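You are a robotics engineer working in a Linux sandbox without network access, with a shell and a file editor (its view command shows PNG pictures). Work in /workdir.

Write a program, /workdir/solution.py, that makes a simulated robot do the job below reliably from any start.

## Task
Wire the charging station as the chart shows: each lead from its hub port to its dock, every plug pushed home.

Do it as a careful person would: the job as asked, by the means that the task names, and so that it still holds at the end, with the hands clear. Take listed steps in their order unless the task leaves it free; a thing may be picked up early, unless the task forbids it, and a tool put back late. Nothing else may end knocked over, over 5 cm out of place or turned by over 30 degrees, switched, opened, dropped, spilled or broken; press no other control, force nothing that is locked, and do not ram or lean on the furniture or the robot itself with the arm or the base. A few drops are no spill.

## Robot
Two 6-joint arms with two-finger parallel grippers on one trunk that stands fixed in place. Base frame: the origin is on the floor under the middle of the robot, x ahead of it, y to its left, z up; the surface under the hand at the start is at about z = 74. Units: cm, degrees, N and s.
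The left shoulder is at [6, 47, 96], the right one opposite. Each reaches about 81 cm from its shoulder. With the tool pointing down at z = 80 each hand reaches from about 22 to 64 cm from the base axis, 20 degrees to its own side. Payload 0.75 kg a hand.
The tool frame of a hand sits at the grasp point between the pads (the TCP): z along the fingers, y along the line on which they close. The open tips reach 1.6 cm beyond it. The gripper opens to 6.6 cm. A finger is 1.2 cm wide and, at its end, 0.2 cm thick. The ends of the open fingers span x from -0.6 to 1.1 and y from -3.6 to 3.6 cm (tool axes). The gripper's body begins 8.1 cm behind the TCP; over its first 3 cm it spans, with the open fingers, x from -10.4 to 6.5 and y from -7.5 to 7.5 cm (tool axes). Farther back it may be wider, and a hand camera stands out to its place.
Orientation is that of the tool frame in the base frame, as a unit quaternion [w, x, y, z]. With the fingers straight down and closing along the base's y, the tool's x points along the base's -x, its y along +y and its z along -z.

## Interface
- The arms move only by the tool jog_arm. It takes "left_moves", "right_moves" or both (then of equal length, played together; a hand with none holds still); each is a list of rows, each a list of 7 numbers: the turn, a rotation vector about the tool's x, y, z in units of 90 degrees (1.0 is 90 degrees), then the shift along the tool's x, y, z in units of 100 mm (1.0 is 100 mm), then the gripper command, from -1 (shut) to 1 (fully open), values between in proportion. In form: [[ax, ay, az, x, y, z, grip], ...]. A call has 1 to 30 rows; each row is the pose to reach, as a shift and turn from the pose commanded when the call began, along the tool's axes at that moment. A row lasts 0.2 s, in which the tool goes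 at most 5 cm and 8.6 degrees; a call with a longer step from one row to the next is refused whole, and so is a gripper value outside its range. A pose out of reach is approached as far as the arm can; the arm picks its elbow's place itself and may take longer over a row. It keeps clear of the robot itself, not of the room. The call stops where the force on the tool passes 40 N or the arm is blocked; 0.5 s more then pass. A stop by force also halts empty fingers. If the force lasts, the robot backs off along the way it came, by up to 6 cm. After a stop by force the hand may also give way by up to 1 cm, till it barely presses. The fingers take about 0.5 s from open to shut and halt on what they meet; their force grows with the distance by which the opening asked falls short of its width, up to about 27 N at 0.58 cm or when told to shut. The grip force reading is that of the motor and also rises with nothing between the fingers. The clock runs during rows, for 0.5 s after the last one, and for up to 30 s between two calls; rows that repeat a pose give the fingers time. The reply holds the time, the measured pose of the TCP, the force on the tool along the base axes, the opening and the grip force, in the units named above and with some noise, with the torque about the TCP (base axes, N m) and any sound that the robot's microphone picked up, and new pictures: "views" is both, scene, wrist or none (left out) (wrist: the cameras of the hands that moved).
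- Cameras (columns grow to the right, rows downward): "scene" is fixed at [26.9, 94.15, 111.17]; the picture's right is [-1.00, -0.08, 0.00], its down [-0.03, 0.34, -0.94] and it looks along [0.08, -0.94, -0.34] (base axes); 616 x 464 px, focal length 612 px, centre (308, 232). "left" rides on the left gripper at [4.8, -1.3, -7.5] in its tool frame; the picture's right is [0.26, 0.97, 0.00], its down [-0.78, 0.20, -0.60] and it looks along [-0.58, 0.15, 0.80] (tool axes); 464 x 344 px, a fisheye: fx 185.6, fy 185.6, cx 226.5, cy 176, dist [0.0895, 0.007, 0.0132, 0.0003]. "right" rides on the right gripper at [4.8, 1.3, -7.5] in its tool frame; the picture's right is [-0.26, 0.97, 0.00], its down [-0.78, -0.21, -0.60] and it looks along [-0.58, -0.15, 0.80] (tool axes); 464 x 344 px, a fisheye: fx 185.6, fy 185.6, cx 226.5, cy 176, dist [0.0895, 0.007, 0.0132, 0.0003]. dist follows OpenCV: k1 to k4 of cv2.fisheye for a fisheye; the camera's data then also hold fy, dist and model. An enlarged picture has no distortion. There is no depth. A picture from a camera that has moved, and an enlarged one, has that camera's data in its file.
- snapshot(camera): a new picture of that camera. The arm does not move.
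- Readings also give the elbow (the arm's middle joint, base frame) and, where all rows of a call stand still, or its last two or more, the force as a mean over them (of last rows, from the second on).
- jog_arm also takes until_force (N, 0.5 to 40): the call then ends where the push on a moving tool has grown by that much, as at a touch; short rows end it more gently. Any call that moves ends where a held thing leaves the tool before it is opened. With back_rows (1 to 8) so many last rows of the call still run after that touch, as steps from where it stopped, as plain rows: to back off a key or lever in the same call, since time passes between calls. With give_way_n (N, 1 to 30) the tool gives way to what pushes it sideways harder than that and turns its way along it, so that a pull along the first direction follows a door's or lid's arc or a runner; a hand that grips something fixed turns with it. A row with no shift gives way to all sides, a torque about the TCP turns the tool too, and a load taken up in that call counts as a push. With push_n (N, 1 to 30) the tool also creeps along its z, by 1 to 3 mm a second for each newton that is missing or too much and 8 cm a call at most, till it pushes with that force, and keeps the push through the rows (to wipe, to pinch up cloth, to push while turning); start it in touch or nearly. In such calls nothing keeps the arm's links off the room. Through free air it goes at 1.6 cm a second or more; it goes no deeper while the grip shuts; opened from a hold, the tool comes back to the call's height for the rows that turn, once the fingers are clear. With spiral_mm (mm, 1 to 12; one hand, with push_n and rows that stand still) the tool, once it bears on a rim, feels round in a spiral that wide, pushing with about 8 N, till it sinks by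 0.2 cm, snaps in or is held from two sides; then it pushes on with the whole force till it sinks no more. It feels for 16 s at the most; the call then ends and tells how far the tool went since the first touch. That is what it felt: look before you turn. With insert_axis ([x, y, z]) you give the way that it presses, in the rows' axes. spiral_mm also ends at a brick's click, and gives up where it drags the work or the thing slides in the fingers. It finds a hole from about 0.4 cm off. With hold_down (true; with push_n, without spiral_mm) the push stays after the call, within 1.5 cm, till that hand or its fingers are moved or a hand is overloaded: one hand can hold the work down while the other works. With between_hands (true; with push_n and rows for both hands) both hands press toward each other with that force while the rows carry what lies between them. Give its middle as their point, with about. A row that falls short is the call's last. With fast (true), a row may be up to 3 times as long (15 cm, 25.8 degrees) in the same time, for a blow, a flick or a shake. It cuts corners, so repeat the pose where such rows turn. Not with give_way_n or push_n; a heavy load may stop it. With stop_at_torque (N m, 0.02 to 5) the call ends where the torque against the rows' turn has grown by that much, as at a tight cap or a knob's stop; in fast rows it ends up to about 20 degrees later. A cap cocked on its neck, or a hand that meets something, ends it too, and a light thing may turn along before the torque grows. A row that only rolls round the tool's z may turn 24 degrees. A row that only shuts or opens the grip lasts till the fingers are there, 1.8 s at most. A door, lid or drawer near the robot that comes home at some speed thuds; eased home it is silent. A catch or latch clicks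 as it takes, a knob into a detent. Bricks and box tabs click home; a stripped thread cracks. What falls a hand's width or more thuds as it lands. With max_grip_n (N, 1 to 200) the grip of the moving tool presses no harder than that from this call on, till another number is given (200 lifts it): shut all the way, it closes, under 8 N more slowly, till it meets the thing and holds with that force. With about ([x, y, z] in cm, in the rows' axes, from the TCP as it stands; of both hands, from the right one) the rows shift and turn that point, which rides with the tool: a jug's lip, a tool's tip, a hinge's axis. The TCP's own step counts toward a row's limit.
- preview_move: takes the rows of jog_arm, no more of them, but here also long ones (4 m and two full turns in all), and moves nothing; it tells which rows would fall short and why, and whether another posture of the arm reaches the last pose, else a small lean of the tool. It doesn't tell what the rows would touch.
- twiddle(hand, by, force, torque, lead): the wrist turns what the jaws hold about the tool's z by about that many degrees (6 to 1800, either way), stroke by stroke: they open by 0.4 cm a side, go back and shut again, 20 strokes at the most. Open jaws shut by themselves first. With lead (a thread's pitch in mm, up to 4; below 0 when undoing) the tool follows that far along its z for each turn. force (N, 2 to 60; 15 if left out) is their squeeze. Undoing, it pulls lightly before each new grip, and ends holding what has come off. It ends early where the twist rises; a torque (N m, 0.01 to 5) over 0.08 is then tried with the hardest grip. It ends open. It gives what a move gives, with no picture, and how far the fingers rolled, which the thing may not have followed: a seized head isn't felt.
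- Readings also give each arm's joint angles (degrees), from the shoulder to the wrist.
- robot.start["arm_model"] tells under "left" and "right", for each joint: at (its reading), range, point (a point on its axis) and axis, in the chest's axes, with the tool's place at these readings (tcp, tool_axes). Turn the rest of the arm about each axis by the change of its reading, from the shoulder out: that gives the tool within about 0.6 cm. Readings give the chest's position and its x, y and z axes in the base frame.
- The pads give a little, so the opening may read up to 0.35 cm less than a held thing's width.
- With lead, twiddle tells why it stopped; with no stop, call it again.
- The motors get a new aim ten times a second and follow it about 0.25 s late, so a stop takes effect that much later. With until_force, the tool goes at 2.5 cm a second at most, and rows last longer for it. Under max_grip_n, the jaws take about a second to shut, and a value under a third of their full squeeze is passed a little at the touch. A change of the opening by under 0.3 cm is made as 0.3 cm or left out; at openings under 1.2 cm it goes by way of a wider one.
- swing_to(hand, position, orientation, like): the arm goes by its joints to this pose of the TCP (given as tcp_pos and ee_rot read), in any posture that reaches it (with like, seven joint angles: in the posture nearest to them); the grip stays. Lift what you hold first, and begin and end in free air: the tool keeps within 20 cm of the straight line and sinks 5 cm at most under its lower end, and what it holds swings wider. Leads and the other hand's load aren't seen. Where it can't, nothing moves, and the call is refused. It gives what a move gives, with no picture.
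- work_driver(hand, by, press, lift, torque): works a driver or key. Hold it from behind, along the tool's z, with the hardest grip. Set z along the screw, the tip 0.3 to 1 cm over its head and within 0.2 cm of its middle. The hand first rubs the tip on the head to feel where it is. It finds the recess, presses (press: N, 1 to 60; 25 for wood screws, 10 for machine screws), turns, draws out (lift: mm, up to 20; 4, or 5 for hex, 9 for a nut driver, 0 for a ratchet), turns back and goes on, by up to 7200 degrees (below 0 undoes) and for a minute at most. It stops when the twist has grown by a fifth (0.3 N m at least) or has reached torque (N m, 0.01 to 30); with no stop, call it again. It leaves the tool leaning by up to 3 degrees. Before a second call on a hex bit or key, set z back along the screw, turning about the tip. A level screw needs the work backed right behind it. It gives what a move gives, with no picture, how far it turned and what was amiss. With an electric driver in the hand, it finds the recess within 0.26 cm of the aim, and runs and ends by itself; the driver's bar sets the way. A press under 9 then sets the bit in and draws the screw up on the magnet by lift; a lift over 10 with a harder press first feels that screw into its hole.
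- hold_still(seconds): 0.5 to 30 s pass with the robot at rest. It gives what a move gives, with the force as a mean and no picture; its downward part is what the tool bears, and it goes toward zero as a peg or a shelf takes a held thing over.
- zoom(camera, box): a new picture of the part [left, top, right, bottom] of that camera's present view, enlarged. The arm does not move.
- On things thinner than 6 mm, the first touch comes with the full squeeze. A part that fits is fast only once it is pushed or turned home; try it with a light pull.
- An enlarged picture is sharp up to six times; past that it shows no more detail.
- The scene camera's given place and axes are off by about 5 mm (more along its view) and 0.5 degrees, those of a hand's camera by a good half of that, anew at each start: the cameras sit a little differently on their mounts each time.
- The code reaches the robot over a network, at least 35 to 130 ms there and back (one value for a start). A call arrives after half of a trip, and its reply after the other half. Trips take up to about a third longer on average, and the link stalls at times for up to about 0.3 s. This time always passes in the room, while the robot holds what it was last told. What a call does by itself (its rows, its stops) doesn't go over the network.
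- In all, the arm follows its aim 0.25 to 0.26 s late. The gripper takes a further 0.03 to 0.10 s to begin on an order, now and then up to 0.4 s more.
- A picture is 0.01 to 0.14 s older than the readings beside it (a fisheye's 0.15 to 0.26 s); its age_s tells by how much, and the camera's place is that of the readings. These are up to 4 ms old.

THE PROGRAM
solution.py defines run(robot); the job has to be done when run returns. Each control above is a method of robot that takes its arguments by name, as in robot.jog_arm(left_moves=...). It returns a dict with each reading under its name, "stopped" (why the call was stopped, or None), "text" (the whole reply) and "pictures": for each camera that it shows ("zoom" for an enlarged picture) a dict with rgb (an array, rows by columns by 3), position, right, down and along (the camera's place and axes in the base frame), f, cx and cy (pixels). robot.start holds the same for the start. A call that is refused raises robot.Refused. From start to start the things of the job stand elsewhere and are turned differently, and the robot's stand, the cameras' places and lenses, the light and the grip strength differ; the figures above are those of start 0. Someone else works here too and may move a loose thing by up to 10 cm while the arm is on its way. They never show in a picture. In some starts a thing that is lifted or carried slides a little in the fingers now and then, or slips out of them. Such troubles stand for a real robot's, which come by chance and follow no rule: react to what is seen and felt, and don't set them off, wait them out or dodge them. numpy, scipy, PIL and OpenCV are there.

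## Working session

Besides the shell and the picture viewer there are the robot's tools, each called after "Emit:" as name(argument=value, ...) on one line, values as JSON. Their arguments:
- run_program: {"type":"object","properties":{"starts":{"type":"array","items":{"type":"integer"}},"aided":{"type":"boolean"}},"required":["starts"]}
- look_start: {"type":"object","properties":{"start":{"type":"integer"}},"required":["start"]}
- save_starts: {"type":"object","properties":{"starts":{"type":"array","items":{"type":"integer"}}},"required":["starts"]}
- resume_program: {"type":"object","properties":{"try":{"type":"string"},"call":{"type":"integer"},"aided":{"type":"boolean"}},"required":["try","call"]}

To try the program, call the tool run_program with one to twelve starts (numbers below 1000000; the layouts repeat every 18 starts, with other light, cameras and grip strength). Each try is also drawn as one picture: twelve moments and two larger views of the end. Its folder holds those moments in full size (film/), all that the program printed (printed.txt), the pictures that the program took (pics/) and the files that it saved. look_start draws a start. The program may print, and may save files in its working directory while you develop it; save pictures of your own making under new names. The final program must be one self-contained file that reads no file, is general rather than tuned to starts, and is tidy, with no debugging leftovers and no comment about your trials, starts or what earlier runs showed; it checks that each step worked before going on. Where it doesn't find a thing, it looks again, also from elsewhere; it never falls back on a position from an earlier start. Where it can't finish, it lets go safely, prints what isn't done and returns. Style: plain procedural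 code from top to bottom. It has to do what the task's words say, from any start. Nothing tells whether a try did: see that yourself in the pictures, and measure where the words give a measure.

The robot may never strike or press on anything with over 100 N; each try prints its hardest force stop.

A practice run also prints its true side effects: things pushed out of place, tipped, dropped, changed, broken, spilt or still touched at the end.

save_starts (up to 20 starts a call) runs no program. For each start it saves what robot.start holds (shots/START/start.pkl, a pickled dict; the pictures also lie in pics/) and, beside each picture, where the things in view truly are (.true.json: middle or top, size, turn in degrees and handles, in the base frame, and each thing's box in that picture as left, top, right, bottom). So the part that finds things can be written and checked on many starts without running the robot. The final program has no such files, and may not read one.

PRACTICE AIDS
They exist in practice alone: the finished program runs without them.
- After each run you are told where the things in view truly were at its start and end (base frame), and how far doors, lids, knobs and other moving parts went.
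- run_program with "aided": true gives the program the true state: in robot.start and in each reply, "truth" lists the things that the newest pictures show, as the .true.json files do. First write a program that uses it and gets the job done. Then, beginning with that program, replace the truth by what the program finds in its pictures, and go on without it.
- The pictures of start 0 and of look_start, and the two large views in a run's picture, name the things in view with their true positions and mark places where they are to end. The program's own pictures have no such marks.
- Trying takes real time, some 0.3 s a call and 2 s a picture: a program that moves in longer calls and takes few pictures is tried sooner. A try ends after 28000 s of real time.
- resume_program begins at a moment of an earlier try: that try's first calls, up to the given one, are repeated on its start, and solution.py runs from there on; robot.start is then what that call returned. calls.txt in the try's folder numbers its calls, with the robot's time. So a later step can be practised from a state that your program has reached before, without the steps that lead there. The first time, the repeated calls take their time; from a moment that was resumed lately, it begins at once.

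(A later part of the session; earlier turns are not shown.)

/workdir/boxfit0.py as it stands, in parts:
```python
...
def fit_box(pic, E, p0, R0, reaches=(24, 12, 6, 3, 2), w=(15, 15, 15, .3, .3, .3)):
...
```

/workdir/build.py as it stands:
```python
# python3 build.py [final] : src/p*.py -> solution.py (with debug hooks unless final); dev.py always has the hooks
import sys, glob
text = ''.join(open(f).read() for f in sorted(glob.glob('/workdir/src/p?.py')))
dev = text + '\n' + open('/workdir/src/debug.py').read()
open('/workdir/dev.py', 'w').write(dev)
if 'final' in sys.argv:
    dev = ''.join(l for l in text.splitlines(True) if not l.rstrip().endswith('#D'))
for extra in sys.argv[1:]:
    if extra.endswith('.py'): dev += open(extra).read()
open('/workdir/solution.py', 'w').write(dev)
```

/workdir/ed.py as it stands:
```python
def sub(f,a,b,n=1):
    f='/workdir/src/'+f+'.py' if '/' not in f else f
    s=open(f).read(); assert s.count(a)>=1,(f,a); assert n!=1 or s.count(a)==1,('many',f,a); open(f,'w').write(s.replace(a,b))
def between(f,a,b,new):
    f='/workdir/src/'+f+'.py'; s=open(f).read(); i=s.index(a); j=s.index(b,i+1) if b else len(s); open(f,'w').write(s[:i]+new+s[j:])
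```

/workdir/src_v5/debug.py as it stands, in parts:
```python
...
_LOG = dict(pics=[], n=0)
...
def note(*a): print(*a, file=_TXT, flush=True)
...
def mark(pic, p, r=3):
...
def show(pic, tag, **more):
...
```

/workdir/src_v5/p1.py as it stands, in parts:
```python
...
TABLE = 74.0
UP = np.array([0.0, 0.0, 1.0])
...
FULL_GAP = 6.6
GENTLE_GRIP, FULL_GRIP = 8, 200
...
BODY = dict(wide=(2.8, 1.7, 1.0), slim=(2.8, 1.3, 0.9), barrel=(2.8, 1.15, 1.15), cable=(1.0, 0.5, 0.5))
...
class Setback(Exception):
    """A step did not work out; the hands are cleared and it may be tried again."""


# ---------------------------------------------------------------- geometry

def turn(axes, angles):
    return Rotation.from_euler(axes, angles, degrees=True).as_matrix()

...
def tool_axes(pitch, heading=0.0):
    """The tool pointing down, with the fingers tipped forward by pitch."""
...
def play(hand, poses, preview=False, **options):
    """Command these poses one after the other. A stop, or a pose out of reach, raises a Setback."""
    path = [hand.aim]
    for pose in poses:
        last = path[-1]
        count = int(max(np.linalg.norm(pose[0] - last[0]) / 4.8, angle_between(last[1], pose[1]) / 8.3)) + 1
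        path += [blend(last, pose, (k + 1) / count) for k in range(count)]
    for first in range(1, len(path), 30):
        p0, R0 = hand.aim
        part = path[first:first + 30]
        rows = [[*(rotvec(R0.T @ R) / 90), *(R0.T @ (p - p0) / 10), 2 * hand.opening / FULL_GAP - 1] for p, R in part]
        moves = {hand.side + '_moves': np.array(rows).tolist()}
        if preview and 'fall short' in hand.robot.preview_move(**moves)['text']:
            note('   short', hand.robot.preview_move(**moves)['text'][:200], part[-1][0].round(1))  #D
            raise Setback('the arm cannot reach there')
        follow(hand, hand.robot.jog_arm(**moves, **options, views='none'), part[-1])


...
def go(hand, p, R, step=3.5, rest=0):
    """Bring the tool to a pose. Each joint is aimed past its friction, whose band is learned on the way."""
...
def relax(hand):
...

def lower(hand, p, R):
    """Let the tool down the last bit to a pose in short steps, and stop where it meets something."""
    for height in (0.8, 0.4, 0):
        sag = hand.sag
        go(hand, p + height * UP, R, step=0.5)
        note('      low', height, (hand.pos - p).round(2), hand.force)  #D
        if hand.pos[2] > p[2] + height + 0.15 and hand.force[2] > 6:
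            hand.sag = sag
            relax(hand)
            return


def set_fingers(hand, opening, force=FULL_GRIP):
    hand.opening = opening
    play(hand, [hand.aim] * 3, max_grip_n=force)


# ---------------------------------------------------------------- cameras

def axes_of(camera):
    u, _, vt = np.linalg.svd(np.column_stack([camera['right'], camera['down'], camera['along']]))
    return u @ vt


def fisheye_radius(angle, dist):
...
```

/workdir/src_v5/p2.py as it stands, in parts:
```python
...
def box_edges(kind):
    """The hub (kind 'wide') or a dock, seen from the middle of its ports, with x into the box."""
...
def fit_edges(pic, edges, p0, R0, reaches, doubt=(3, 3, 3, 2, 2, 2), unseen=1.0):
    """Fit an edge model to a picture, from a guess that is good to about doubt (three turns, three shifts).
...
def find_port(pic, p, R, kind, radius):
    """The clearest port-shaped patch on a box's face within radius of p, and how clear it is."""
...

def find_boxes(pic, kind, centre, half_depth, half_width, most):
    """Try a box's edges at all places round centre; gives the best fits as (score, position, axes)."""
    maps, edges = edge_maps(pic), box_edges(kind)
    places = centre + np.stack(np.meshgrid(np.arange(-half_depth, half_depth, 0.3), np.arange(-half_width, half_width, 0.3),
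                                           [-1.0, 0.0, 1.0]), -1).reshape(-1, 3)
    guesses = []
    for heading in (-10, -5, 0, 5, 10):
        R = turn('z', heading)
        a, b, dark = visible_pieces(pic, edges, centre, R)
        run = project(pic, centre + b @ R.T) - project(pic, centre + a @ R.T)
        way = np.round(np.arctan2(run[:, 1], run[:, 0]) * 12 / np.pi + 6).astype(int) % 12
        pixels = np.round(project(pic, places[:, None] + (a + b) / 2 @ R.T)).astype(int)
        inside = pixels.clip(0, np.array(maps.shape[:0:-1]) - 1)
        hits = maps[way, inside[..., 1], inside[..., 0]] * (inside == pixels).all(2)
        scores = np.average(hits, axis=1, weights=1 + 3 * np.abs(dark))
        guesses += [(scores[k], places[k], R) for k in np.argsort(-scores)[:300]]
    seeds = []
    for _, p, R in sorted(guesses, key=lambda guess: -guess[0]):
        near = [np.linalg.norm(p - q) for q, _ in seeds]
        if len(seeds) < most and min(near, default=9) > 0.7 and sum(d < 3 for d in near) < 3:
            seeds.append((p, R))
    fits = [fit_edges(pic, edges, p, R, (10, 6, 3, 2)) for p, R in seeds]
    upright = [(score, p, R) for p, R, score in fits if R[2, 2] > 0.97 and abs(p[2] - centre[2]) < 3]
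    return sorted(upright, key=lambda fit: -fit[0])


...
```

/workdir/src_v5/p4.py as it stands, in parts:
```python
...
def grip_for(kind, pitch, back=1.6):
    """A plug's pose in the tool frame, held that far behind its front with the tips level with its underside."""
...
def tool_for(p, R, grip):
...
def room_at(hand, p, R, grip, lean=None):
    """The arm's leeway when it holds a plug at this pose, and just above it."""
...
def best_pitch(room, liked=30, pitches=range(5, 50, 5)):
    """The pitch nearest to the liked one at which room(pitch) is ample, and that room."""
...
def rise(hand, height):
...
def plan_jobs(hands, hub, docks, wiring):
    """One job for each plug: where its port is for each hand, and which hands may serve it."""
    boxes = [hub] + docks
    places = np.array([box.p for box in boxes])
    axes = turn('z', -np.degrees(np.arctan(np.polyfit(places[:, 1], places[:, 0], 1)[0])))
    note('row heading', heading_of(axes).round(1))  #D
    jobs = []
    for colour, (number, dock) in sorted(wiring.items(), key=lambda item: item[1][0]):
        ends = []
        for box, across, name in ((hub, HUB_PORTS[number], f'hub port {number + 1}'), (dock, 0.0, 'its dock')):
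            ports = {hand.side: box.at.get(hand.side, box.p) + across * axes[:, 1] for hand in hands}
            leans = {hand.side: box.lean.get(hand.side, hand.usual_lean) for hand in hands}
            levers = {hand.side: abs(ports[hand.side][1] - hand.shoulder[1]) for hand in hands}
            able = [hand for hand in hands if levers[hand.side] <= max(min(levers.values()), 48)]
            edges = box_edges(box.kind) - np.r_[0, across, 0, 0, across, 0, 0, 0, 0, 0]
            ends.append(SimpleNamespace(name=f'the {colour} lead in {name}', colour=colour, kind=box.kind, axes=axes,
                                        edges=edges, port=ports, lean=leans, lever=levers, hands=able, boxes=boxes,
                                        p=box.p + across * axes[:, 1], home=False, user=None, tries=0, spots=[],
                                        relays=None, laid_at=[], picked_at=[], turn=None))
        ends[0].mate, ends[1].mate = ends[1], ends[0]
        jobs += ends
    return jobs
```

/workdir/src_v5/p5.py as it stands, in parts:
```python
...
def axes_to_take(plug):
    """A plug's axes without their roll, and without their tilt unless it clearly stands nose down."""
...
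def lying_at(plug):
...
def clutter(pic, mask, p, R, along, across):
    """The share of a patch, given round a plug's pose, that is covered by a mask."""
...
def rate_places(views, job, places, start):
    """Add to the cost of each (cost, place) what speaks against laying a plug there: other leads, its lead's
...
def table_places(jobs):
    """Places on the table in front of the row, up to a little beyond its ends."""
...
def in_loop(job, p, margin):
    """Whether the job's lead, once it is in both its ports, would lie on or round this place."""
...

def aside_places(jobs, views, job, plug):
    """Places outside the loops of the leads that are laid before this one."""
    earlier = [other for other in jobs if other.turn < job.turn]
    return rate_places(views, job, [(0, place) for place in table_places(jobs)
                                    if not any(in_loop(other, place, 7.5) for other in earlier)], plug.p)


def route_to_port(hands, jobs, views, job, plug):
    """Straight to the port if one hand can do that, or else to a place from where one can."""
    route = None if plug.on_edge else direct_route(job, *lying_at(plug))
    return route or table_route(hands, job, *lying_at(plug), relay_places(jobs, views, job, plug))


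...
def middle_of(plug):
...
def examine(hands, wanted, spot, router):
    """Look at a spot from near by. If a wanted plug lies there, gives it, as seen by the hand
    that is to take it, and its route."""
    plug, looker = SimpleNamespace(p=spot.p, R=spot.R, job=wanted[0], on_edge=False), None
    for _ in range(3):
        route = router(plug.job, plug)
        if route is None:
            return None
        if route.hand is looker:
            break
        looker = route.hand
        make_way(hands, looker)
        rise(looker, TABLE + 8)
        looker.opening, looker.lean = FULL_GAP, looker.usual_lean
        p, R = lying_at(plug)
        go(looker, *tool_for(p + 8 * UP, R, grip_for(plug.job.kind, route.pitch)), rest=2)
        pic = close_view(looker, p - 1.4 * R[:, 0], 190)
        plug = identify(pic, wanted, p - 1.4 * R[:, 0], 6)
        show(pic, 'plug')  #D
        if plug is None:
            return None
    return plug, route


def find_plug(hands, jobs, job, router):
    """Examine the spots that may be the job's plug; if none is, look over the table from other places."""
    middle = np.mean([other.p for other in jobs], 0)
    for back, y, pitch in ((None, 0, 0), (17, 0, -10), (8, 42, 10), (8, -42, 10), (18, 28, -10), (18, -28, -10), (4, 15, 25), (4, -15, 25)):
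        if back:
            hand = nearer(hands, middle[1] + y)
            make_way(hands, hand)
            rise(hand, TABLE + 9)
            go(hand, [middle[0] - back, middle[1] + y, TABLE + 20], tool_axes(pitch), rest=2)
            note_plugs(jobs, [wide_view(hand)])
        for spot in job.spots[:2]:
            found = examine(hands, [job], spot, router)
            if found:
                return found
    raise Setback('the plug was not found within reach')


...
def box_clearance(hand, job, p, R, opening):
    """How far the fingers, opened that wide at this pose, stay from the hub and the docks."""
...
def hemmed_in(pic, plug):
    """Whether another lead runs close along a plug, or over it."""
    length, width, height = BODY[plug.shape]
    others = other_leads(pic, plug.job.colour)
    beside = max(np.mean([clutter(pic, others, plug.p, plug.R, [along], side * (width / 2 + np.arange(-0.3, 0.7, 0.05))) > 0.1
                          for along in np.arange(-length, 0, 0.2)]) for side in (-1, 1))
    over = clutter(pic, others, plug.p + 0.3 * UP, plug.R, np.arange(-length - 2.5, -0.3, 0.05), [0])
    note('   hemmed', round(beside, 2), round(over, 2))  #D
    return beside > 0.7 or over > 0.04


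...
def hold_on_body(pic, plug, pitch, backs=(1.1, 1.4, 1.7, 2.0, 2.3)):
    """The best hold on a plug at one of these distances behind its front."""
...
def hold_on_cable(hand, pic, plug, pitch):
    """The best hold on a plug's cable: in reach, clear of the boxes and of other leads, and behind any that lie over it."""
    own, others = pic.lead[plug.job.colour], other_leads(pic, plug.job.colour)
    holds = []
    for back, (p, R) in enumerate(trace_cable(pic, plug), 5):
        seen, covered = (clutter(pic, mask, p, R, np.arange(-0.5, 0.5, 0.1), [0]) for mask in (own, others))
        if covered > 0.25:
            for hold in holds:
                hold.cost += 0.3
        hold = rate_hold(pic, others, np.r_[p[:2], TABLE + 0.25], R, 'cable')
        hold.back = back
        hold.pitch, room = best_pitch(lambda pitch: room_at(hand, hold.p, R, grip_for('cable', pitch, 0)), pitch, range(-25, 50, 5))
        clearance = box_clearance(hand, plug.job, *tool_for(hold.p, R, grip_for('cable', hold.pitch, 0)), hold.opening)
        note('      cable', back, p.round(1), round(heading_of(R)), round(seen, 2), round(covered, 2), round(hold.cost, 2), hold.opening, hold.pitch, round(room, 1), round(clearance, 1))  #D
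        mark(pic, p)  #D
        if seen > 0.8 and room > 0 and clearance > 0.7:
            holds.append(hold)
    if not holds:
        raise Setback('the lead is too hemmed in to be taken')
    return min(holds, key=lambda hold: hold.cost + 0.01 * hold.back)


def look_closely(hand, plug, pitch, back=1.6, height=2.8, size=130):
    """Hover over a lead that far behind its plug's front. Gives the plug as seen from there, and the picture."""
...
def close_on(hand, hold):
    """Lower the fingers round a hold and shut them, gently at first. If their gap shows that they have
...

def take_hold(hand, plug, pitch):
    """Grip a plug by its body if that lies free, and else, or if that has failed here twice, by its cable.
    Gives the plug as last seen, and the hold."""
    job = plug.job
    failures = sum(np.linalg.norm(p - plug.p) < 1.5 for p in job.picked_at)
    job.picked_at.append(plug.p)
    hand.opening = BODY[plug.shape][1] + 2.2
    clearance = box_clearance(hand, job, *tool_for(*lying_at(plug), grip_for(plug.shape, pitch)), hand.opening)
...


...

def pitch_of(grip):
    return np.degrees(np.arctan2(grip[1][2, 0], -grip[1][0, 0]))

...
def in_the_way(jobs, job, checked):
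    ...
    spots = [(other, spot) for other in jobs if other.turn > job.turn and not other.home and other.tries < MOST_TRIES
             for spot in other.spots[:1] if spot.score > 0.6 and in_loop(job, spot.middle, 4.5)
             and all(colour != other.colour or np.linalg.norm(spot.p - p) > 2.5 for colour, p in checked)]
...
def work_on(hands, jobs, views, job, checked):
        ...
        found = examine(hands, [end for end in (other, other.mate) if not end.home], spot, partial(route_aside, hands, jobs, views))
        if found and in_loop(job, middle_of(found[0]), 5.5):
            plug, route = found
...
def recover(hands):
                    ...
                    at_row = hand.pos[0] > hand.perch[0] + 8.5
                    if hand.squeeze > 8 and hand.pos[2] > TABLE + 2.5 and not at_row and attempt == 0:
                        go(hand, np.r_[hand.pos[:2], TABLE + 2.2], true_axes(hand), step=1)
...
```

```bash
cd /workdir && cat > e6.py <<'EOF'
from ed import *
sub('p1','''it may be tried again."""

''','''it may be tried again."""


class OutOfReach(Setback):
    """The arm was not moved, as it would have fallen short."""

''')
sub('p1',"raise Setback('the arm cannot reach there')","raise OutOfReach('the arm cannot reach there')")
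between('p1','def lower(','def set_fingers','''def lower(hand, p, R):
    """Let the tool down the last bit to a pose in short steps, and stop where it meets something. Tells if it did."""
    for height in (0.8, 0.4, 0):
        sag = hand.sag
        go(hand, p + height * UP, R, step=0.5)
        note('      low', height, (hand.pos - p).round(2), hand.force)  #D
        held_up = hand.pos[2] > p[2] + height + 0.15 and hand.force[2] > 6
        if held_up or (height == 0 and hand.force[2] > 3):
            hand.sag = sag
            relax(hand)
            return True
    return False


def reach_for_view(hand, p, R):
    """Go to a pose and come to rest there for a picture. Tells whether that was within reach."""
    try:
        go(hand, p, R, rest=2)
    except OutOfReach:
        return False
    return True


''')
sub('p2','''def find_boxes(''','''def fit_box(pic, kind, p, R):
    """Fit a box from a rough guess. A shadow may draw a dock off, so it is fitted again from where its port shows."""
    fits = [fit_edges(pic, box_edges(kind), p, R, (10, 6, 3, 2))]
    if kind != 'wide':
        p, R, _ = fits[0]
        fits.append(fit_edges(pic, box_edges(kind), find_port(pic, p, R, kind, 0.6)[0], R, (3, 2)))
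    return max(fits, key=lambda fit: fit[2])


def find_boxes(''')
sub('p2','fits = [fit_edges(pic, edges, p, R, (10, 6, 3, 2)) for p, R in seeds]','fits = [fit_box(pic, kind, p, R) for p, R in seeds]')
sub('p4','''boxes=boxes,
''','''boxes=boxes, jobs=jobs,
''')
sub('p5','''        go(looker, *tool_for(p + 8 * UP, R, grip_for(plug.job.kind, route.pitch)), rest=2)
''','''        if not reach_for_view(looker, *tool_for(p + 8 * UP, R, grip_for(plug.job.kind, route.pitch))):
            return None
''')
sub('p5','''            go(hand, [middle[0] - back, middle[1] + y, TABLE + 20], tool_axes(pitch), rest=2)
''','''            if not reach_for_view(hand, [middle[0] - back, middle[1] + y, TABLE + 20], tool_axes(pitch)):
                continue
''')
sub('p5','''    over = clutter(pic, others, plug.p + 0.3 * UP, plug.R, np.arange(-length - 2.5, -0.3, 0.05), [0])
''','''    over = clutter(pic, others, plug.p + 0.3 * UP, plug.R, np.arange(-length - 2.5, -0.3, 0.05), [0])
    if any(job.home and np.linalg.norm(job.p - [3, 0, 2] - middle_of(plug)) < 6 for job in plug.job.jobs):
        over = max(over, *(clutter(pic, others, plug.p + z * UP, plug.R, np.arange(-length - 1, 0.8, 0.05), [0]) for z in (1.1, 1.9)))
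''')
sub('p5','''    """The best hold on a plug's cable: in reach, clear of the boxes and of other leads, and behind any that lie over it."""''',
'''    """The best hold on a plug's cable, if there is one: in reach, clear of the boxes and of other leads,
    and behind any that lie over it."""''')
sub('p5','''        hold.pitch, room = best_pitch(lambda pitch: room_at(hand, hold.p, R, grip_for('cable', pitch, 0)), pitch, range(-25, 50, 5))
''','''        hold.pitch, room = best_pitch(lambda pitch: room_at(hand, hold.p, R, grip_for('cable', pitch, 0)),
                                      pitch - 3 * (back - 1.6), range(-25, 50, 5))
''')
sub('p5','''    if not holds:
        raise Setback('the lead is too hemmed in to be taken')
    return min(holds, key=lambda hold: hold.cost + 0.01 * hold.back)
''','''    return min(holds, key=lambda hold: hold.cost + 0.01 * hold.back, default=None)
''')
sub('p5','''    lower(hand, p, R)
    set_fingers(hand, 0, GENTLE_GRIP)
    note('   grip', hold.shape, hold.back, round(hold.opening - width, 2), round(hold.cost, 2), 'down', (hand.pos - p).round(2), hand.force, 'gap', round(hand.gap - width, 2), hand.squeeze, _LOG['t'])  #D
''','''    dragging = lower(hand, p, R)
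    for _ in range(2):
        if dragging:
            go(hand, np.r_[p[:2], hand.pos[2] + 0.1], R)
        set_fingers(hand, 0, GENTLE_GRIP)
        note('   grip', hold.shape, hold.back, round(hold.opening - width, 2), round(hold.cost, 2), 'down', dragging, (hand.pos - p).round(2), hand.force, 'gap', round(hand.gap - width, 2), hand.squeeze, _LOG['t'])  #D
        dragging = hand.gap > width + 0.1 and hand.force[2] > 4
        if not dragging:
            break
        relax(hand)
''')
between('p5','def take_hold(','def pitch_of','''def take_by_body(hand, plug, pitch, fussy):
    hand.opening = BODY[plug.shape][1] + 2.2
    clearance = box_clearance(hand, plug.job, *tool_for(*lying_at(plug), grip_for(plug.shape, pitch)), hand.opening)
    note('   clearance', round(clearance, 1), fussy)  #D
    if clearance < 0.7:
        return None
    plug, pic = look_closely(hand, plug, pitch)
    hold = hold_on_body(pic, plug, pitch)
    if fussy and hemmed_in(pic, plug):
        return None
    return (plug, hold) if close_on(hand, hold) else None


def take_by_cable(hand, plug, pitch):
    hand.opening = FULL_GAP
    rise(hand, TABLE + 8)
    hover, _ = best_pitch(lambda pitch: room_at(hand, plug.p + 3 * UP, axes_to_take(plug), grip_for(plug.shape, pitch, 5)),
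                          pitch, range(-25, 50, 5))
    plug, pic = look_closely(hand, plug, hover, back=5, height=6, size=230)
    hold = hold_on_cable(hand, pic, plug, pitch)
    if hold is None:
        return None
    mark(pic, hold.p, 9); show(pic, 'near')  #D
    hand.opening = hold.opening
    go(hand, *tool_for(hold.p + 4 * UP, hold.R, grip_for('cable', hold.pitch, 0)), step=2)
    return (plug, hold) if close_on(hand, hold) else None


def take_hold(hand, plug, pitch):
    """Grip a plug by its body if that lies free. If not, or if that has failed here twice, try its cable first.
    Gives the plug as last seen, and the hold."""
    failures = sum(np.linalg.norm(p - plug.p) < 1.5 for p in plug.job.picked_at)
    plug.job.picked_at.append(plug.p)
    taken = (failures % 3 < 2 and take_by_body(hand, plug, pitch, fussy=True)
             or take_by_cable(hand, plug, pitch) or take_by_body(hand, plug, pitch, fussy=False))
    if not taken:
        raise Setback('the lead did not come between the fingers by itself')
    return taken


def holding(hand):
    return hand.opening == 0 and hand.gap > 0.12


def check_hold(hand):
    if not holding(hand):
        raise Setback('the plug is not in the fingers')


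''')
sub('p5','if hand.squeeze > 8 and hand.pos[2]','if holding(hand) and hand.pos[2]')
between('p5','def aside_places(','def route_to_port','''def obstructs(job, other, p, margin):
    """Whether the other job's plug, lying at p, is in the way of the job's lead. A dock end is so from farther off
    if it lies near the row, as its hub end would later drag it in under the job's plug."""
    if other.kind != 'wide' and p[0] > job.p[0] - 4 - margin:
        margin += 20
    return in_loop(job, p, margin)


def aside_places(jobs, views, job, plug):
    """Places that are not in the way of the leads that are laid before this one."""
    earlier = [other for other in jobs if other.turn < job.turn]
    return rate_places(views, job, [(0, place) for place in table_places(jobs)
                                    if not any(obstructs(other, job, place, 7.5) for other in earlier)], plug.p)


''')
sub('p5','in_loop(job, spot.middle, 4.5)','obstructs(job, other, spot.middle, 4.5)')
sub('p5','in_loop(job, middle_of(found[0]), 5.5)','obstructs(job, found[0].job, middle_of(found[0]), 5.5)')
EOF
python3 e6.py && python3 build.py && python3 -c "import dev" && grep -n "squeeze" src/p*.py | grep -v '#D'
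```

```text
src/p1.py:144:    hand.squeeze = reply[hand.side + '_gripper_force']
```

```bash
cd /workdir && python3 - <<'EOF'
from ed import *
sub('p1',"""    hand.squeeze = reply[hand.side + '_gripper_force']
""","""    hand.squeeze = reply[hand.side + '_gripper_force']  #D
""")
EOF
python3 build.py && python3 -c "import dev"
```

```text
(no output)
```

Emit:
run_program(starts=[33,31,26,22,34,29,18,19,24,27,32,35])

```text
start 33: the program ran to its end; ended at 663 s after 635 calls; force stops 0; side effects: none; picture: runs/034_start33/film.png
truly, at the start (base frame, cm): green lead middle [28.7, 20.0, 74.2]; green wide plug middle [35.2, 8.6, 74.5], turned -123.0 degrees; green slim plug middle [43.3, 21.2, 74.5], turned -123.0 degrees; red lead middle [26.2, 38.6, 74.2]; red wide plug middle [33.5, 26.8, 74.5], turned -116.0 degrees; red barrel plug middle [40.0, 40.3, 74.6], turned -116.0 degrees; yellow lead middle [33.2, -26.0, 74.2]; yellow wide plug middle [43.8, -17.0, 74.5], turned -82.0 degrees; yellow barrel plug middle [45.9, -31.9, 74.6], turned -82.0 degrees; orange lead middle [26.7, -1.9, 74.2]; orange wide plug middle [40.3, 0.8, 74.5], turned -111.0 degrees; orange slim plug middle [34.8, -13.1, 74.5], turned -111.0 degrees; wiring chart middle [74.8, 10.0, 87.3], turned -96.0 degrees
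truly, at the end (base frame, cm): green lead middle [38.1, 24.7, 75.1]; green wide plug middle [48.0, 11.0, 76.4], turned -91.0 degrees; green slim plug middle [47.9, 39.5, 76.4], turned -88.0 degrees; red lead middle [38.6, -6.3, 76.3]; red wide plug middle [48.0, 7.0, 76.4], turned -90.0 degrees; red barrel plug middle [48.1, -14.5, 76.4], turned -89.0 degrees; yellow lead middle [39.1, 13.4, 77.0]; yellow wide plug middle [48.0, 3.0, 76.4], turned -90.0 degrees; yellow barrel plug middle [48.1, 24.5, 76.4], turned -90.0 degrees; orange lead middle [38.1, -15.3, 75.0]; orange wide plug middle [48.0, -1.1, 76.3], turned -89.0 degrees; orange slim plug middle [47.9, -29.4, 76.4], turned -93.0 degrees
All plugs are home.

start 31: the program ran to its end; ended at 671 s after 626 calls; force stops 0; side effects: none; picture: runs/034_start31/film.png
truly, at the start (base frame, cm): green lead middle [24.8, 18.0, 74.3]; green wide plug middle [37.4, 12.2, 74.5], turned -82.0 degrees; green slim plug middle [35.3, 27.0, 74.5], turned -82.0 degrees; red lead middle [25.0, 34.8, 74.2]; red wide plug middle [38.9, 36.0, 74.5], turned -53.0 degrees; red barrel plug middle [29.8, 47.9, 74.6], turned -53.0 degrees; yellow lead middle [35.0, -35.0, 74.2]; yellow wide plug middle [40.5, -22.2, 74.5], turned -56.0 degrees; yellow barrel plug middle [48.9, -34.7, 74.6], turned -56.0 degrees; orange lead middle [27.2, 8.7, 74.2]; orange wide plug middle [38.5, 16.7, 74.5], turned -87.0 degrees; orange slim plug middle [39.2, 1.7, 74.5], turned -87.0 degrees; wiring chart middle [67.1, 14.7, 87.3], turned -82.0 degrees
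truly, at the end (base frame, cm): green lead middle [33.0, 30.0, 75.0]; green wide plug middle [42.9, 16.1, 76.4], turned -91.0 degrees; green slim plug middle [42.9, 44.4, 76.4], turned -87.0 degrees; red lead middle [34.6, 1.1, 75.6]; red wide plug middle [43.0, 12.0, 76.4], turned -89.0 degrees; red barrel plug middle [43.1, -9.5, 76.4], turned -91.0 degrees; yellow lead middle [32.9, 19.1, 77.1]; yellow wide plug middle [43.0, 8.1, 76.4], turned -93.0 degrees; yellow barrel plug middle [43.0, 29.5, 76.4], turned -91.0 degrees; orange lead middle [33.2, -10.1, 74.9]; orange wide plug middle [43.0, 4.0, 76.3], turned -89.0 degrees; orange slim plug middle [42.9, -24.4, 76.4], turned -92.0 degrees
All plugs are home.

start 26: the program ran to its end; ended at 692 s after 653 calls; force stops 0; side effects: none; picture: runs/034_start26/film.png
truly, at the start (base frame, cm): green lead middle [30.9, 19.7, 74.2]; green wide plug middle [40.9, 10.0, 74.5], turned -101.0 degrees; green slim plug middle [43.7, 24.8, 74.5], turned -101.0 degrees; red lead middle [33.1, 44.2, 74.2]; red wide plug middle [39.4, 31.8, 74.5], turned -120.0 degrees; red barrel plug middle [47.0, 44.7, 74.6], turned -120.0 degrees; yellow lead middle [31.0, -22.3, 74.2]; yellow wide plug middle [44.9, -20.8, 74.5], turned -117.0 degrees; yellow barrel plug middle [38.0, -34.1, 74.6], turned -117.0 degrees; orange lead middle [29.1, -7.3, 74.2]; orange wide plug middle [38.6, 2.7, 74.5], turned -75.0 degrees; orange slim plug middle [42.3, -11.8, 74.5], turned -77.0 degrees; wiring chart middle [72.3, 8.9, 87.3], turned -84.0 degrees
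truly, at the end (base frame, cm): green lead middle [38.1, 25.1, 75.0]; green wide plug middle [48.0, 11.0, 76.4], turned -90.0 degrees; green slim plug middle [47.9, 39.4, 76.4], turned -88.0 degrees; red lead middle [39.3, -4.0, 75.8]; red wide plug middle [48.0, 7.0, 76.4], turned -89.0 degrees; red barrel plug middle [48.1, -14.5, 76.4], turned -91.0 degrees; yellow lead middle [38.2, 15.2, 76.9]; yellow wide plug middle [48.0, 3.0, 76.4], turned -90.0 degrees; yellow barrel plug middle [48.0, 24.4, 76.4], turned -88.0 degrees; orange lead middle [38.2, -15.3, 75.1]; orange wide plug middle [48.0, -1.0, 76.5], turned -89.0 degrees; orange slim plug middle [47.9, -29.4, 76.4], turned -92.0 degrees
the red lead in its dock: the lead did not come between the fingers by itself
All plugs are home.

start 22: the program ran to its end; ended at 811 s after 790 calls; force stops 0; side effects: none; picture: runs/034_start22/film.png
truly, at the start (base frame, cm): green lead middle [30.3, 14.3, 74.2]; green wide plug middle [44.2, 15.1, 74.5], turned -54.0 degrees; green slim plug middle [35.4, 27.2, 74.5], turned -54.0 degrees; red lead middle [31.8, 47.2, 74.2]; red wide plug middle [40.6, 36.4, 74.5], turned -108.0 degrees; red barrel plug middle [45.3, 50.6, 74.6], turned -108.0 degrees; yellow lead middle [30.8, -34.0, 74.2]; yellow wide plug middle [37.0, -21.6, 74.5], turned -59.0 degrees; yellow barrel plug middle [44.7, -34.4, 74.6], turned -59.0 degrees; orange lead middle [27.2, -5.6, 74.2]; orange wide plug middle [37.9, 3.3, 74.5], turned -83.0 degrees; orange slim plug middle [39.6, -11.7, 74.5], turned -83.0 degrees
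truly, at the end (base frame, cm): green lead middle [38.1, 25.2, 75.0]; green wide plug middle [48.0, 11.0, 76.4], turned -90.0 degrees; green slim plug middle [47.9, 39.4, 76.4], turned -88.0 degrees; red lead middle [38.7, -6.4, 76.3]; red wide plug middle [48.0, 7.0, 76.4], turned -88.0 degrees; red barrel plug middle [48.1, -14.5, 76.4], turned -89.0 degrees; yellow lead middle [38.9, 13.6, 77.1]; yellow wide plug middle [48.0, 3.0, 76.4], turned -90.0 degrees; yellow barrel plug middle [48.0, 24.5, 76.4], turned -90.0 degrees; orange lead middle [38.2, -15.4, 74.9]; orange wide plug middle [48.0, -1.0, 76.3], turned -89.0 degrees; orange slim plug middle [47.9, -29.5, 76.4], turned -91.0 degrees
All plugs are home.

start 34: the program ran to its end; ended at 683 s after 637 calls; force stops 0; side effects: none; picture: runs/034_start34/film.png
truly, at the start (base frame, cm): green lead middle [31.4, 15.2, 74.3]; green wide plug middle [44.1, 9.4, 74.5], turned -82.0 degrees; green slim plug middle [41.9, 24.2, 74.5], turned -82.0 degrees; red lead middle [28.8, 32.2, 74.2]; red wide plug middle [42.6, 30.7, 74.5], turned -64.0 degrees; red barrel plug middle [35.9, 44.1, 74.6], turned -64.0 degrees; yellow lead middle [39.1, -40.7, 74.2]; yellow wide plug middle [44.1, -27.7, 74.5], turned -54.0 degrees; yellow barrel plug middle [53.0, -39.8, 74.6], turned -54.0 degrees; orange lead middle [38.6, 8.9, 74.2]; orange wide plug middle [52.1, 12.2, 74.5], turned -109.0 degrees; orange slim plug middle [47.2, -1.9, 74.5], turned -109.0 degrees
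truly, at the end (base frame, cm): green lead middle [43.0, 24.9, 75.0]; green wide plug middle [53.0, 11.0, 76.4], turned -91.0 degrees; green slim plug middle [52.9, 39.4, 76.4], turned -87.0 degrees; red lead middle [43.6, -5.0, 76.7]; red wide plug middle [53.0, 6.9, 76.4], turned -87.0 degrees; red barrel plug middle [53.0, -14.5, 76.4], turned -91.0 degrees; yellow lead middle [43.0, 14.7, 77.0]; yellow wide plug middle [53.0, 3.0, 76.4], turned -91.0 degrees; yellow barrel plug middle [53.0, 24.5, 76.4], turned -91.0 degrees; orange lead middle [43.2, -15.2, 74.9]; orange wide plug middle [53.0, -1.0, 76.3], turned -89.0 degrees; orange slim plug middle [52.9, -29.5, 76.4], turned -91.0 degrees
All plugs are home.

start 29: the program ran to its end; ended at 728 s after 655 calls; force stops 0; side effects: none; picture: runs/034_start29/film.png
truly, at the start (base frame, cm): green lead middle [26.8, 8.9, 74.2]; green wide plug middle [40.5, 6.7, 74.5], turned -66.0 degrees; green slim plug middle [34.5, 20.5, 74.5], turned -67.0 degrees; red lead middle [25.8, 36.8, 74.2]; red wide plug middle [36.3, 27.7, 74.5], turned -98.0 degrees; red barrel plug middle [38.4, 42.5, 74.6], turned -98.0 degrees; yellow lead middle [33.1, -16.2, 74.2]; yellow wide plug middle [44.9, -8.8, 74.5], turned -91.0 degrees; yellow barrel plug middle [44.8, -23.8, 74.6], turned -91.0 degrees; orange lead middle [26.6, 2.6, 74.3]; orange wide plug middle [37.5, 11.6, 74.5], turned -80.0 degrees; orange slim plug middle [38.9, -3.3, 74.5], turned -85.0 degrees
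truly, at the end (base frame, cm): green lead middle [38.1, 25.2, 74.9]; green wide plug middle [48.0, 11.0, 76.3], turned -90.0 degrees; green slim plug middle [47.9, 39.5, 76.4], turned -89.0 degrees; red lead middle [38.0, -4.8, 76.9]; red wide plug middle [48.0, 7.0, 76.4], turned -89.0 degrees; red barrel plug middle [48.1, -14.5, 76.4], turned -89.0 degrees; yellow lead middle [38.9, 13.8, 77.0]; yellow wide plug middle [48.0, 3.1, 76.3], turned -91.0 degrees; yellow barrel plug middle [48.1, 24.5, 76.4], turned -89.0 degrees; orange lead middle [38.3, -15.0, 74.9]; orange wide plug middle [48.0, -1.0, 76.4], turned -90.0 degrees; orange slim plug middle [47.9, -29.4, 76.4], turned -92.0 degrees
the orange lead in its dock: stopped in row 5 (right hand): the held thing left the tool; the commanded pose is now the measured one
All plugs are home.

start 18: the program ran to its end; ended at 679 s after 643 calls; force stops 0; side effects: none; picture: runs/034_start18/film.png
truly, at the start (base frame, cm): green lead middle [28.8, 21.4, 74.2]; green wide plug middle [36.9, 10.1, 74.5], turned -112.0 degrees; green slim plug middle [42.4, 24.0, 74.5], turned -112.0 degrees; red lead middle [26.5, 39.2, 74.2]; red wide plug middle [37.7, 31.0, 74.5], turned -94.0 degrees; red barrel plug middle [38.7, 46.0, 74.6], turned -94.0 degrees; yellow lead middle [27.6, -24.5, 74.2]; yellow wide plug middle [41.5, -25.1, 74.5], turned -125.0 degrees; yellow barrel plug middle [32.9, -37.4, 74.6], turned -125.0 degrees; orange lead middle [31.8, 7.6, 74.3]; orange wide plug middle [45.4, 10.8, 74.5], turned -110.0 degrees; orange slim plug middle [40.3, -3.3, 74.5], turned -110.0 degrees
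truly, at the end (base frame, cm): green lead middle [38.1, 25.3, 74.9]; green wide plug middle [48.0, 11.0, 76.3], turned -91.0 degrees; green slim plug middle [47.9, 39.5, 76.4], turned -89.0 degrees; red lead middle [39.6, -4.3, 76.0]; red wide plug middle [48.0, 6.9, 76.4], turned -88.0 degrees; red barrel plug middle [48.0, -14.5, 76.4], turned -91.0 degrees; yellow lead middle [38.1, 15.0, 77.0]; yellow wide plug middle [48.0, 3.0, 76.4], turned -91.0 degrees; yellow barrel plug middle [48.0, 24.5, 76.4], turned -89.0 degrees; orange lead middle [38.2, -15.2, 75.1]; orange wide plug middle [48.0, -1.0, 76.4], turned -90.0 degrees; orange slim plug middle [47.9, -29.4, 76.4], turned -92.0 degrees
the yellow lead in hub port 3: stopped in row 1 (left hand): the held thing left the tool; the commanded pose is now the measured one
All plugs are home.

start 19: the program ran to its end; ended at 839 s after 760 calls; force stops 0; side effects: none; picture: runs/034_start19/film.png
truly, at the start (base frame, cm): green lead middle [27.5, 20.5, 74.4]; green wide plug middle [36.0, 9.5, 74.5], turned -112.0 degrees; green slim plug middle [40.9, 23.6, 74.5], turned -109.0 degrees; red lead middle [34.2, 32.1, 74.2]; red wide plug middle [48.0, 31.3, 74.5], turned -60.0 degrees; red barrel plug middle [40.6, 44.4, 74.6], turned -60.0 degrees; yellow lead middle [29.3, -18.9, 74.2]; yellow wide plug middle [43.2, -18.4, 74.5], turned -121.0 degrees; yellow barrel plug middle [35.5, -31.3, 74.6], turned -121.0 degrees; orange lead middle [31.5, 0.8, 74.2]; orange wide plug middle [44.8, 4.8, 74.5], turned -106.0 degrees; orange slim plug middle [40.6, -9.6, 74.5], turned -106.0 degrees; wiring chart middle [74.5, 16.2, 87.3], turned -83.0 degrees
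truly, at the end (base frame, cm): green lead middle [38.1, 25.2, 75.0]; green wide plug middle [48.0, 11.0, 76.3], turned -90.0 degrees; green slim plug middle [47.8, 39.4, 76.4], turned -88.0 degrees; red lead middle [38.7, -6.6, 76.2]; red wide plug middle [47.9, 6.8, 76.4], turned -85.0 degrees; red barrel plug middle [48.0, -14.5, 76.4], turned -90.0 degrees; yellow lead middle [39.2, 13.0, 76.9]; yellow wide plug middle [48.0, 3.0, 76.4], turned -91.0 degrees; yellow barrel plug middle [48.0, 24.5, 76.4], turned -89.0 degrees; orange lead middle [38.2, -15.5, 74.9]; orange wide plug middle [48.0, -1.1, 76.3], turned -89.0 degrees; orange slim plug middle [47.9, -29.5, 76.4], turned -91.0 degrees
the red lead in hub port 2: stopped in row 1 (left hand): the held thing left the tool; the commanded pose is now the measured one
All plugs are home.

start 24: the program ran to its end; ended at 656 s after 606 calls; force stops 0; side effects: none; picture: runs/034_start24/film.png
truly, at the start (base frame, cm): green lead middle [32.9, 4.4, 74.2]; green wide plug middle [44.3, -3.5, 74.5], turned -92.0 degrees; green slim plug middle [44.7, 11.5, 74.5], turned -92.0 degrees; red lead middle [39.3, 48.8, 74.2]; red wide plug middle [46.3, 36.8, 74.5], turned -117.0 degrees; red barrel plug middle [53.1, 50.1, 74.6], turned -117.0 degrees; yellow lead middle [27.3, -32.8, 74.2]; yellow wide plug middle [36.7, -22.5, 74.5], turned -75.0 degrees; yellow barrel plug middle [40.5, -37.0, 74.6], turned -75.0 degrees; orange lead middle [27.1, -6.7, 74.3]; orange wide plug middle [34.8, 4.9, 74.5], turned -65.0 degrees; orange slim plug middle [40.7, -8.9, 74.5], turned -66.0 degrees
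truly, at the end (base frame, cm): green lead middle [38.1, 25.0, 74.9]; green wide plug middle [48.0, 11.0, 76.3], turned -91.0 degrees; green slim plug middle [47.9, 39.5, 76.4], turned -89.0 degrees; red lead middle [37.9, -4.8, 76.8]; red wide plug middle [48.0, 7.0, 76.4], turned -90.0 degrees; red barrel plug middle [48.1, -14.5, 76.4], turned -90.0 degrees; yellow lead middle [39.1, 13.5, 77.0]; yellow wide plug middle [48.0, 3.0, 76.4], turned -91.0 degrees; yellow barrel plug middle [48.1, 24.5, 76.4], turned -89.0 degrees; orange lead middle [38.2, -15.4, 75.0]; orange wide plug middle [48.0, -1.1, 76.4], turned -89.0 degrees; orange slim plug middle [47.9, -29.5, 76.4], turned -91.0 degrees
All plugs are home.

start 27: the program ran to its end; ended at 646 s after 642 calls; force stops 0; side effects: none; picture: runs/034_start27/film.png
truly, at the start (base frame, cm): green lead middle [25.7, 20.9, 74.2]; green wide plug middle [33.2, 9.1, 74.5], turned -115.0 degrees; green slim plug middle [39.4, 22.8, 74.5], turned -115.0 degrees; red lead middle [31.8, 38.6, 74.2]; red wide plug middle [40.7, 27.9, 74.5], turned -108.0 degrees; red barrel plug middle [45.2, 42.2, 74.6], turned -108.0 degrees; yellow lead middle [31.7, -31.5, 74.2]; yellow wide plug middle [37.2, -18.8, 74.5], turned -56.0 degrees; yellow barrel plug middle [45.7, -31.2, 74.6], turned -56.0 degrees; orange lead middle [30.1, -11.9, 74.2]; orange wide plug middle [37.4, 0.0, 74.5], turned -64.0 degrees; orange slim plug middle [43.8, -13.6, 74.5], turned -64.0 degrees
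truly, at the end (base frame, cm): green lead middle [38.2, 25.2, 75.1]; green wide plug middle [48.0, 11.0, 76.4], turned -89.0 degrees; green slim plug middle [47.9, 39.5, 76.4], turned -89.0 degrees; red lead middle [39.6, -2.2, 75.7]; red wide plug middle [48.0, 7.0, 76.4], turned -89.0 degrees; red barrel plug middle [48.0, -14.4, 76.4], turned -93.0 degrees; yellow lead middle [38.1, 14.8, 77.1]; yellow wide plug middle [48.0, 3.1, 76.4], turned -90.0 degrees; yellow barrel plug middle [48.0, 24.5, 76.5], turned -90.0 degrees; orange lead middle [38.2, -15.3, 74.9]; orange wide plug middle [48.0, -1.0, 76.3], turned -89.0 degrees; orange slim plug middle [47.9, -29.5, 76.4], turned -91.0 degrees
All plugs are home.

start 32: the program ran to its end; ended at 616 s after 560 calls; force stops 0; side effects: none; picture: runs/034_start32/film.png
truly, at the start (base frame, cm): green lead middle [32.7, 8.8, 74.2]; green wide plug middle [46.1, 3.0, 74.5], turned -77.0 degrees; green slim plug middle [42.6, 17.6, 74.5], turned -77.0 degrees; red lead middle [32.2, 27.4, 74.2]; red wide plug middle [46.1, 26.2, 74.5], turned -62.0 degrees; red barrel plug middle [39.2, 39.5, 74.6], turned -62.0 degrees; yellow lead middle [26.4, -32.4, 74.2]; yellow wide plug middle [39.9, -28.8, 74.5], turned -108.0 degrees; yellow barrel plug middle [35.3, -43.1, 74.6], turned -108.0 degrees; orange lead middle [25.3, -12.7, 74.2]; orange wide plug middle [30.9, 0.1, 74.5], turned -56.0 degrees; orange slim plug middle [39.1, -12.5, 74.5], turned -56.0 degrees; wiring chart middle [74.7, -1.1, 87.3], turned -96.0 degrees
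truly, at the end (base frame, cm): green lead middle [38.0, 20.6, 74.9]; green wide plug middle [48.0, 6.1, 76.3], turned -92.0 degrees; green slim plug middle [47.9, 34.4, 76.4], turned -86.0 degrees; red lead middle [39.0, -8.5, 76.9]; red wide plug middle [48.0, 2.0, 76.4], turned -89.0 degrees; red barrel plug middle [48.0, -19.5, 76.4], turned -91.0 degrees; yellow lead middle [38.1, 10.4, 76.9]; yellow wide plug middle [48.0, -2.0, 76.4], turned -90.0 degrees; yellow barrel plug middle [48.0, 19.5, 76.5], turned -90.0 degrees; orange lead middle [38.1, -20.1, 75.0]; orange wide plug middle [48.0, -6.0, 76.4], turned -90.0 degrees; orange slim plug middle [47.9, -34.4, 76.4], turned -94.0 degrees
All plugs are home.

start 35: the program ran to its end; ended at 741 s after 722 calls; force stops 0; side effects: none; picture: runs/034_start35/film.png
truly, at the start (base frame, cm): green lead middle [25.1, 16.1, 74.3]; green wide plug middle [33.4, 4.9, 74.5], turned -110.0 degrees; green slim plug middle [38.6, 19.0, 74.5], turned -111.0 degrees; red lead middle [30.5, 28.0, 74.2]; red wide plug middle [45.5, 25.4, 74.5], turned -56.0 degrees; red barrel plug middle [37.1, 37.8, 74.6], turned -56.0 degrees; yellow lead middle [33.5, -28.1, 74.2]; yellow wide plug middle [44.5, -19.6, 74.5], turned -85.0 degrees; yellow barrel plug middle [45.9, -34.5, 74.6], turned -85.0 degrees; orange lead middle [28.9, 2.0, 74.2]; orange wide plug middle [42.8, 2.2, 74.5], turned -122.0 degrees; orange slim plug middle [34.8, -10.5, 74.5], turned -122.0 degrees; wiring chart middle [72.1, 14.6, 87.3], turned -89.0 degrees
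truly, at the end (base frame, cm): green lead middle [38.9, 23.3, 74.9]; green wide plug middle [48.0, 11.0, 76.3], turned -89.0 degrees; green slim plug middle [47.9, 39.4, 76.4], turned -88.0 degrees; red lead middle [39.3, 0.3, 75.3]; red wide plug middle [48.0, 7.0, 76.4], turned -91.0 degrees; red barrel plug middle [48.0, -14.5, 76.4], turned 30.0 degrees; yellow lead middle [38.1, 15.2, 77.0]; yellow wide plug middle [48.0, 3.0, 76.4], turned -91.0 degrees; yellow barrel plug middle [48.0, 24.5, 76.5], turned -91.0 degrees; orange lead middle [38.0, -15.0, 75.0]; orange wide plug middle [48.0, -1.0, 76.4], turned -89.0 degrees; orange slim plug middle [47.9, -29.3, 76.4], turned -95.0 degrees
All plugs are home.
```

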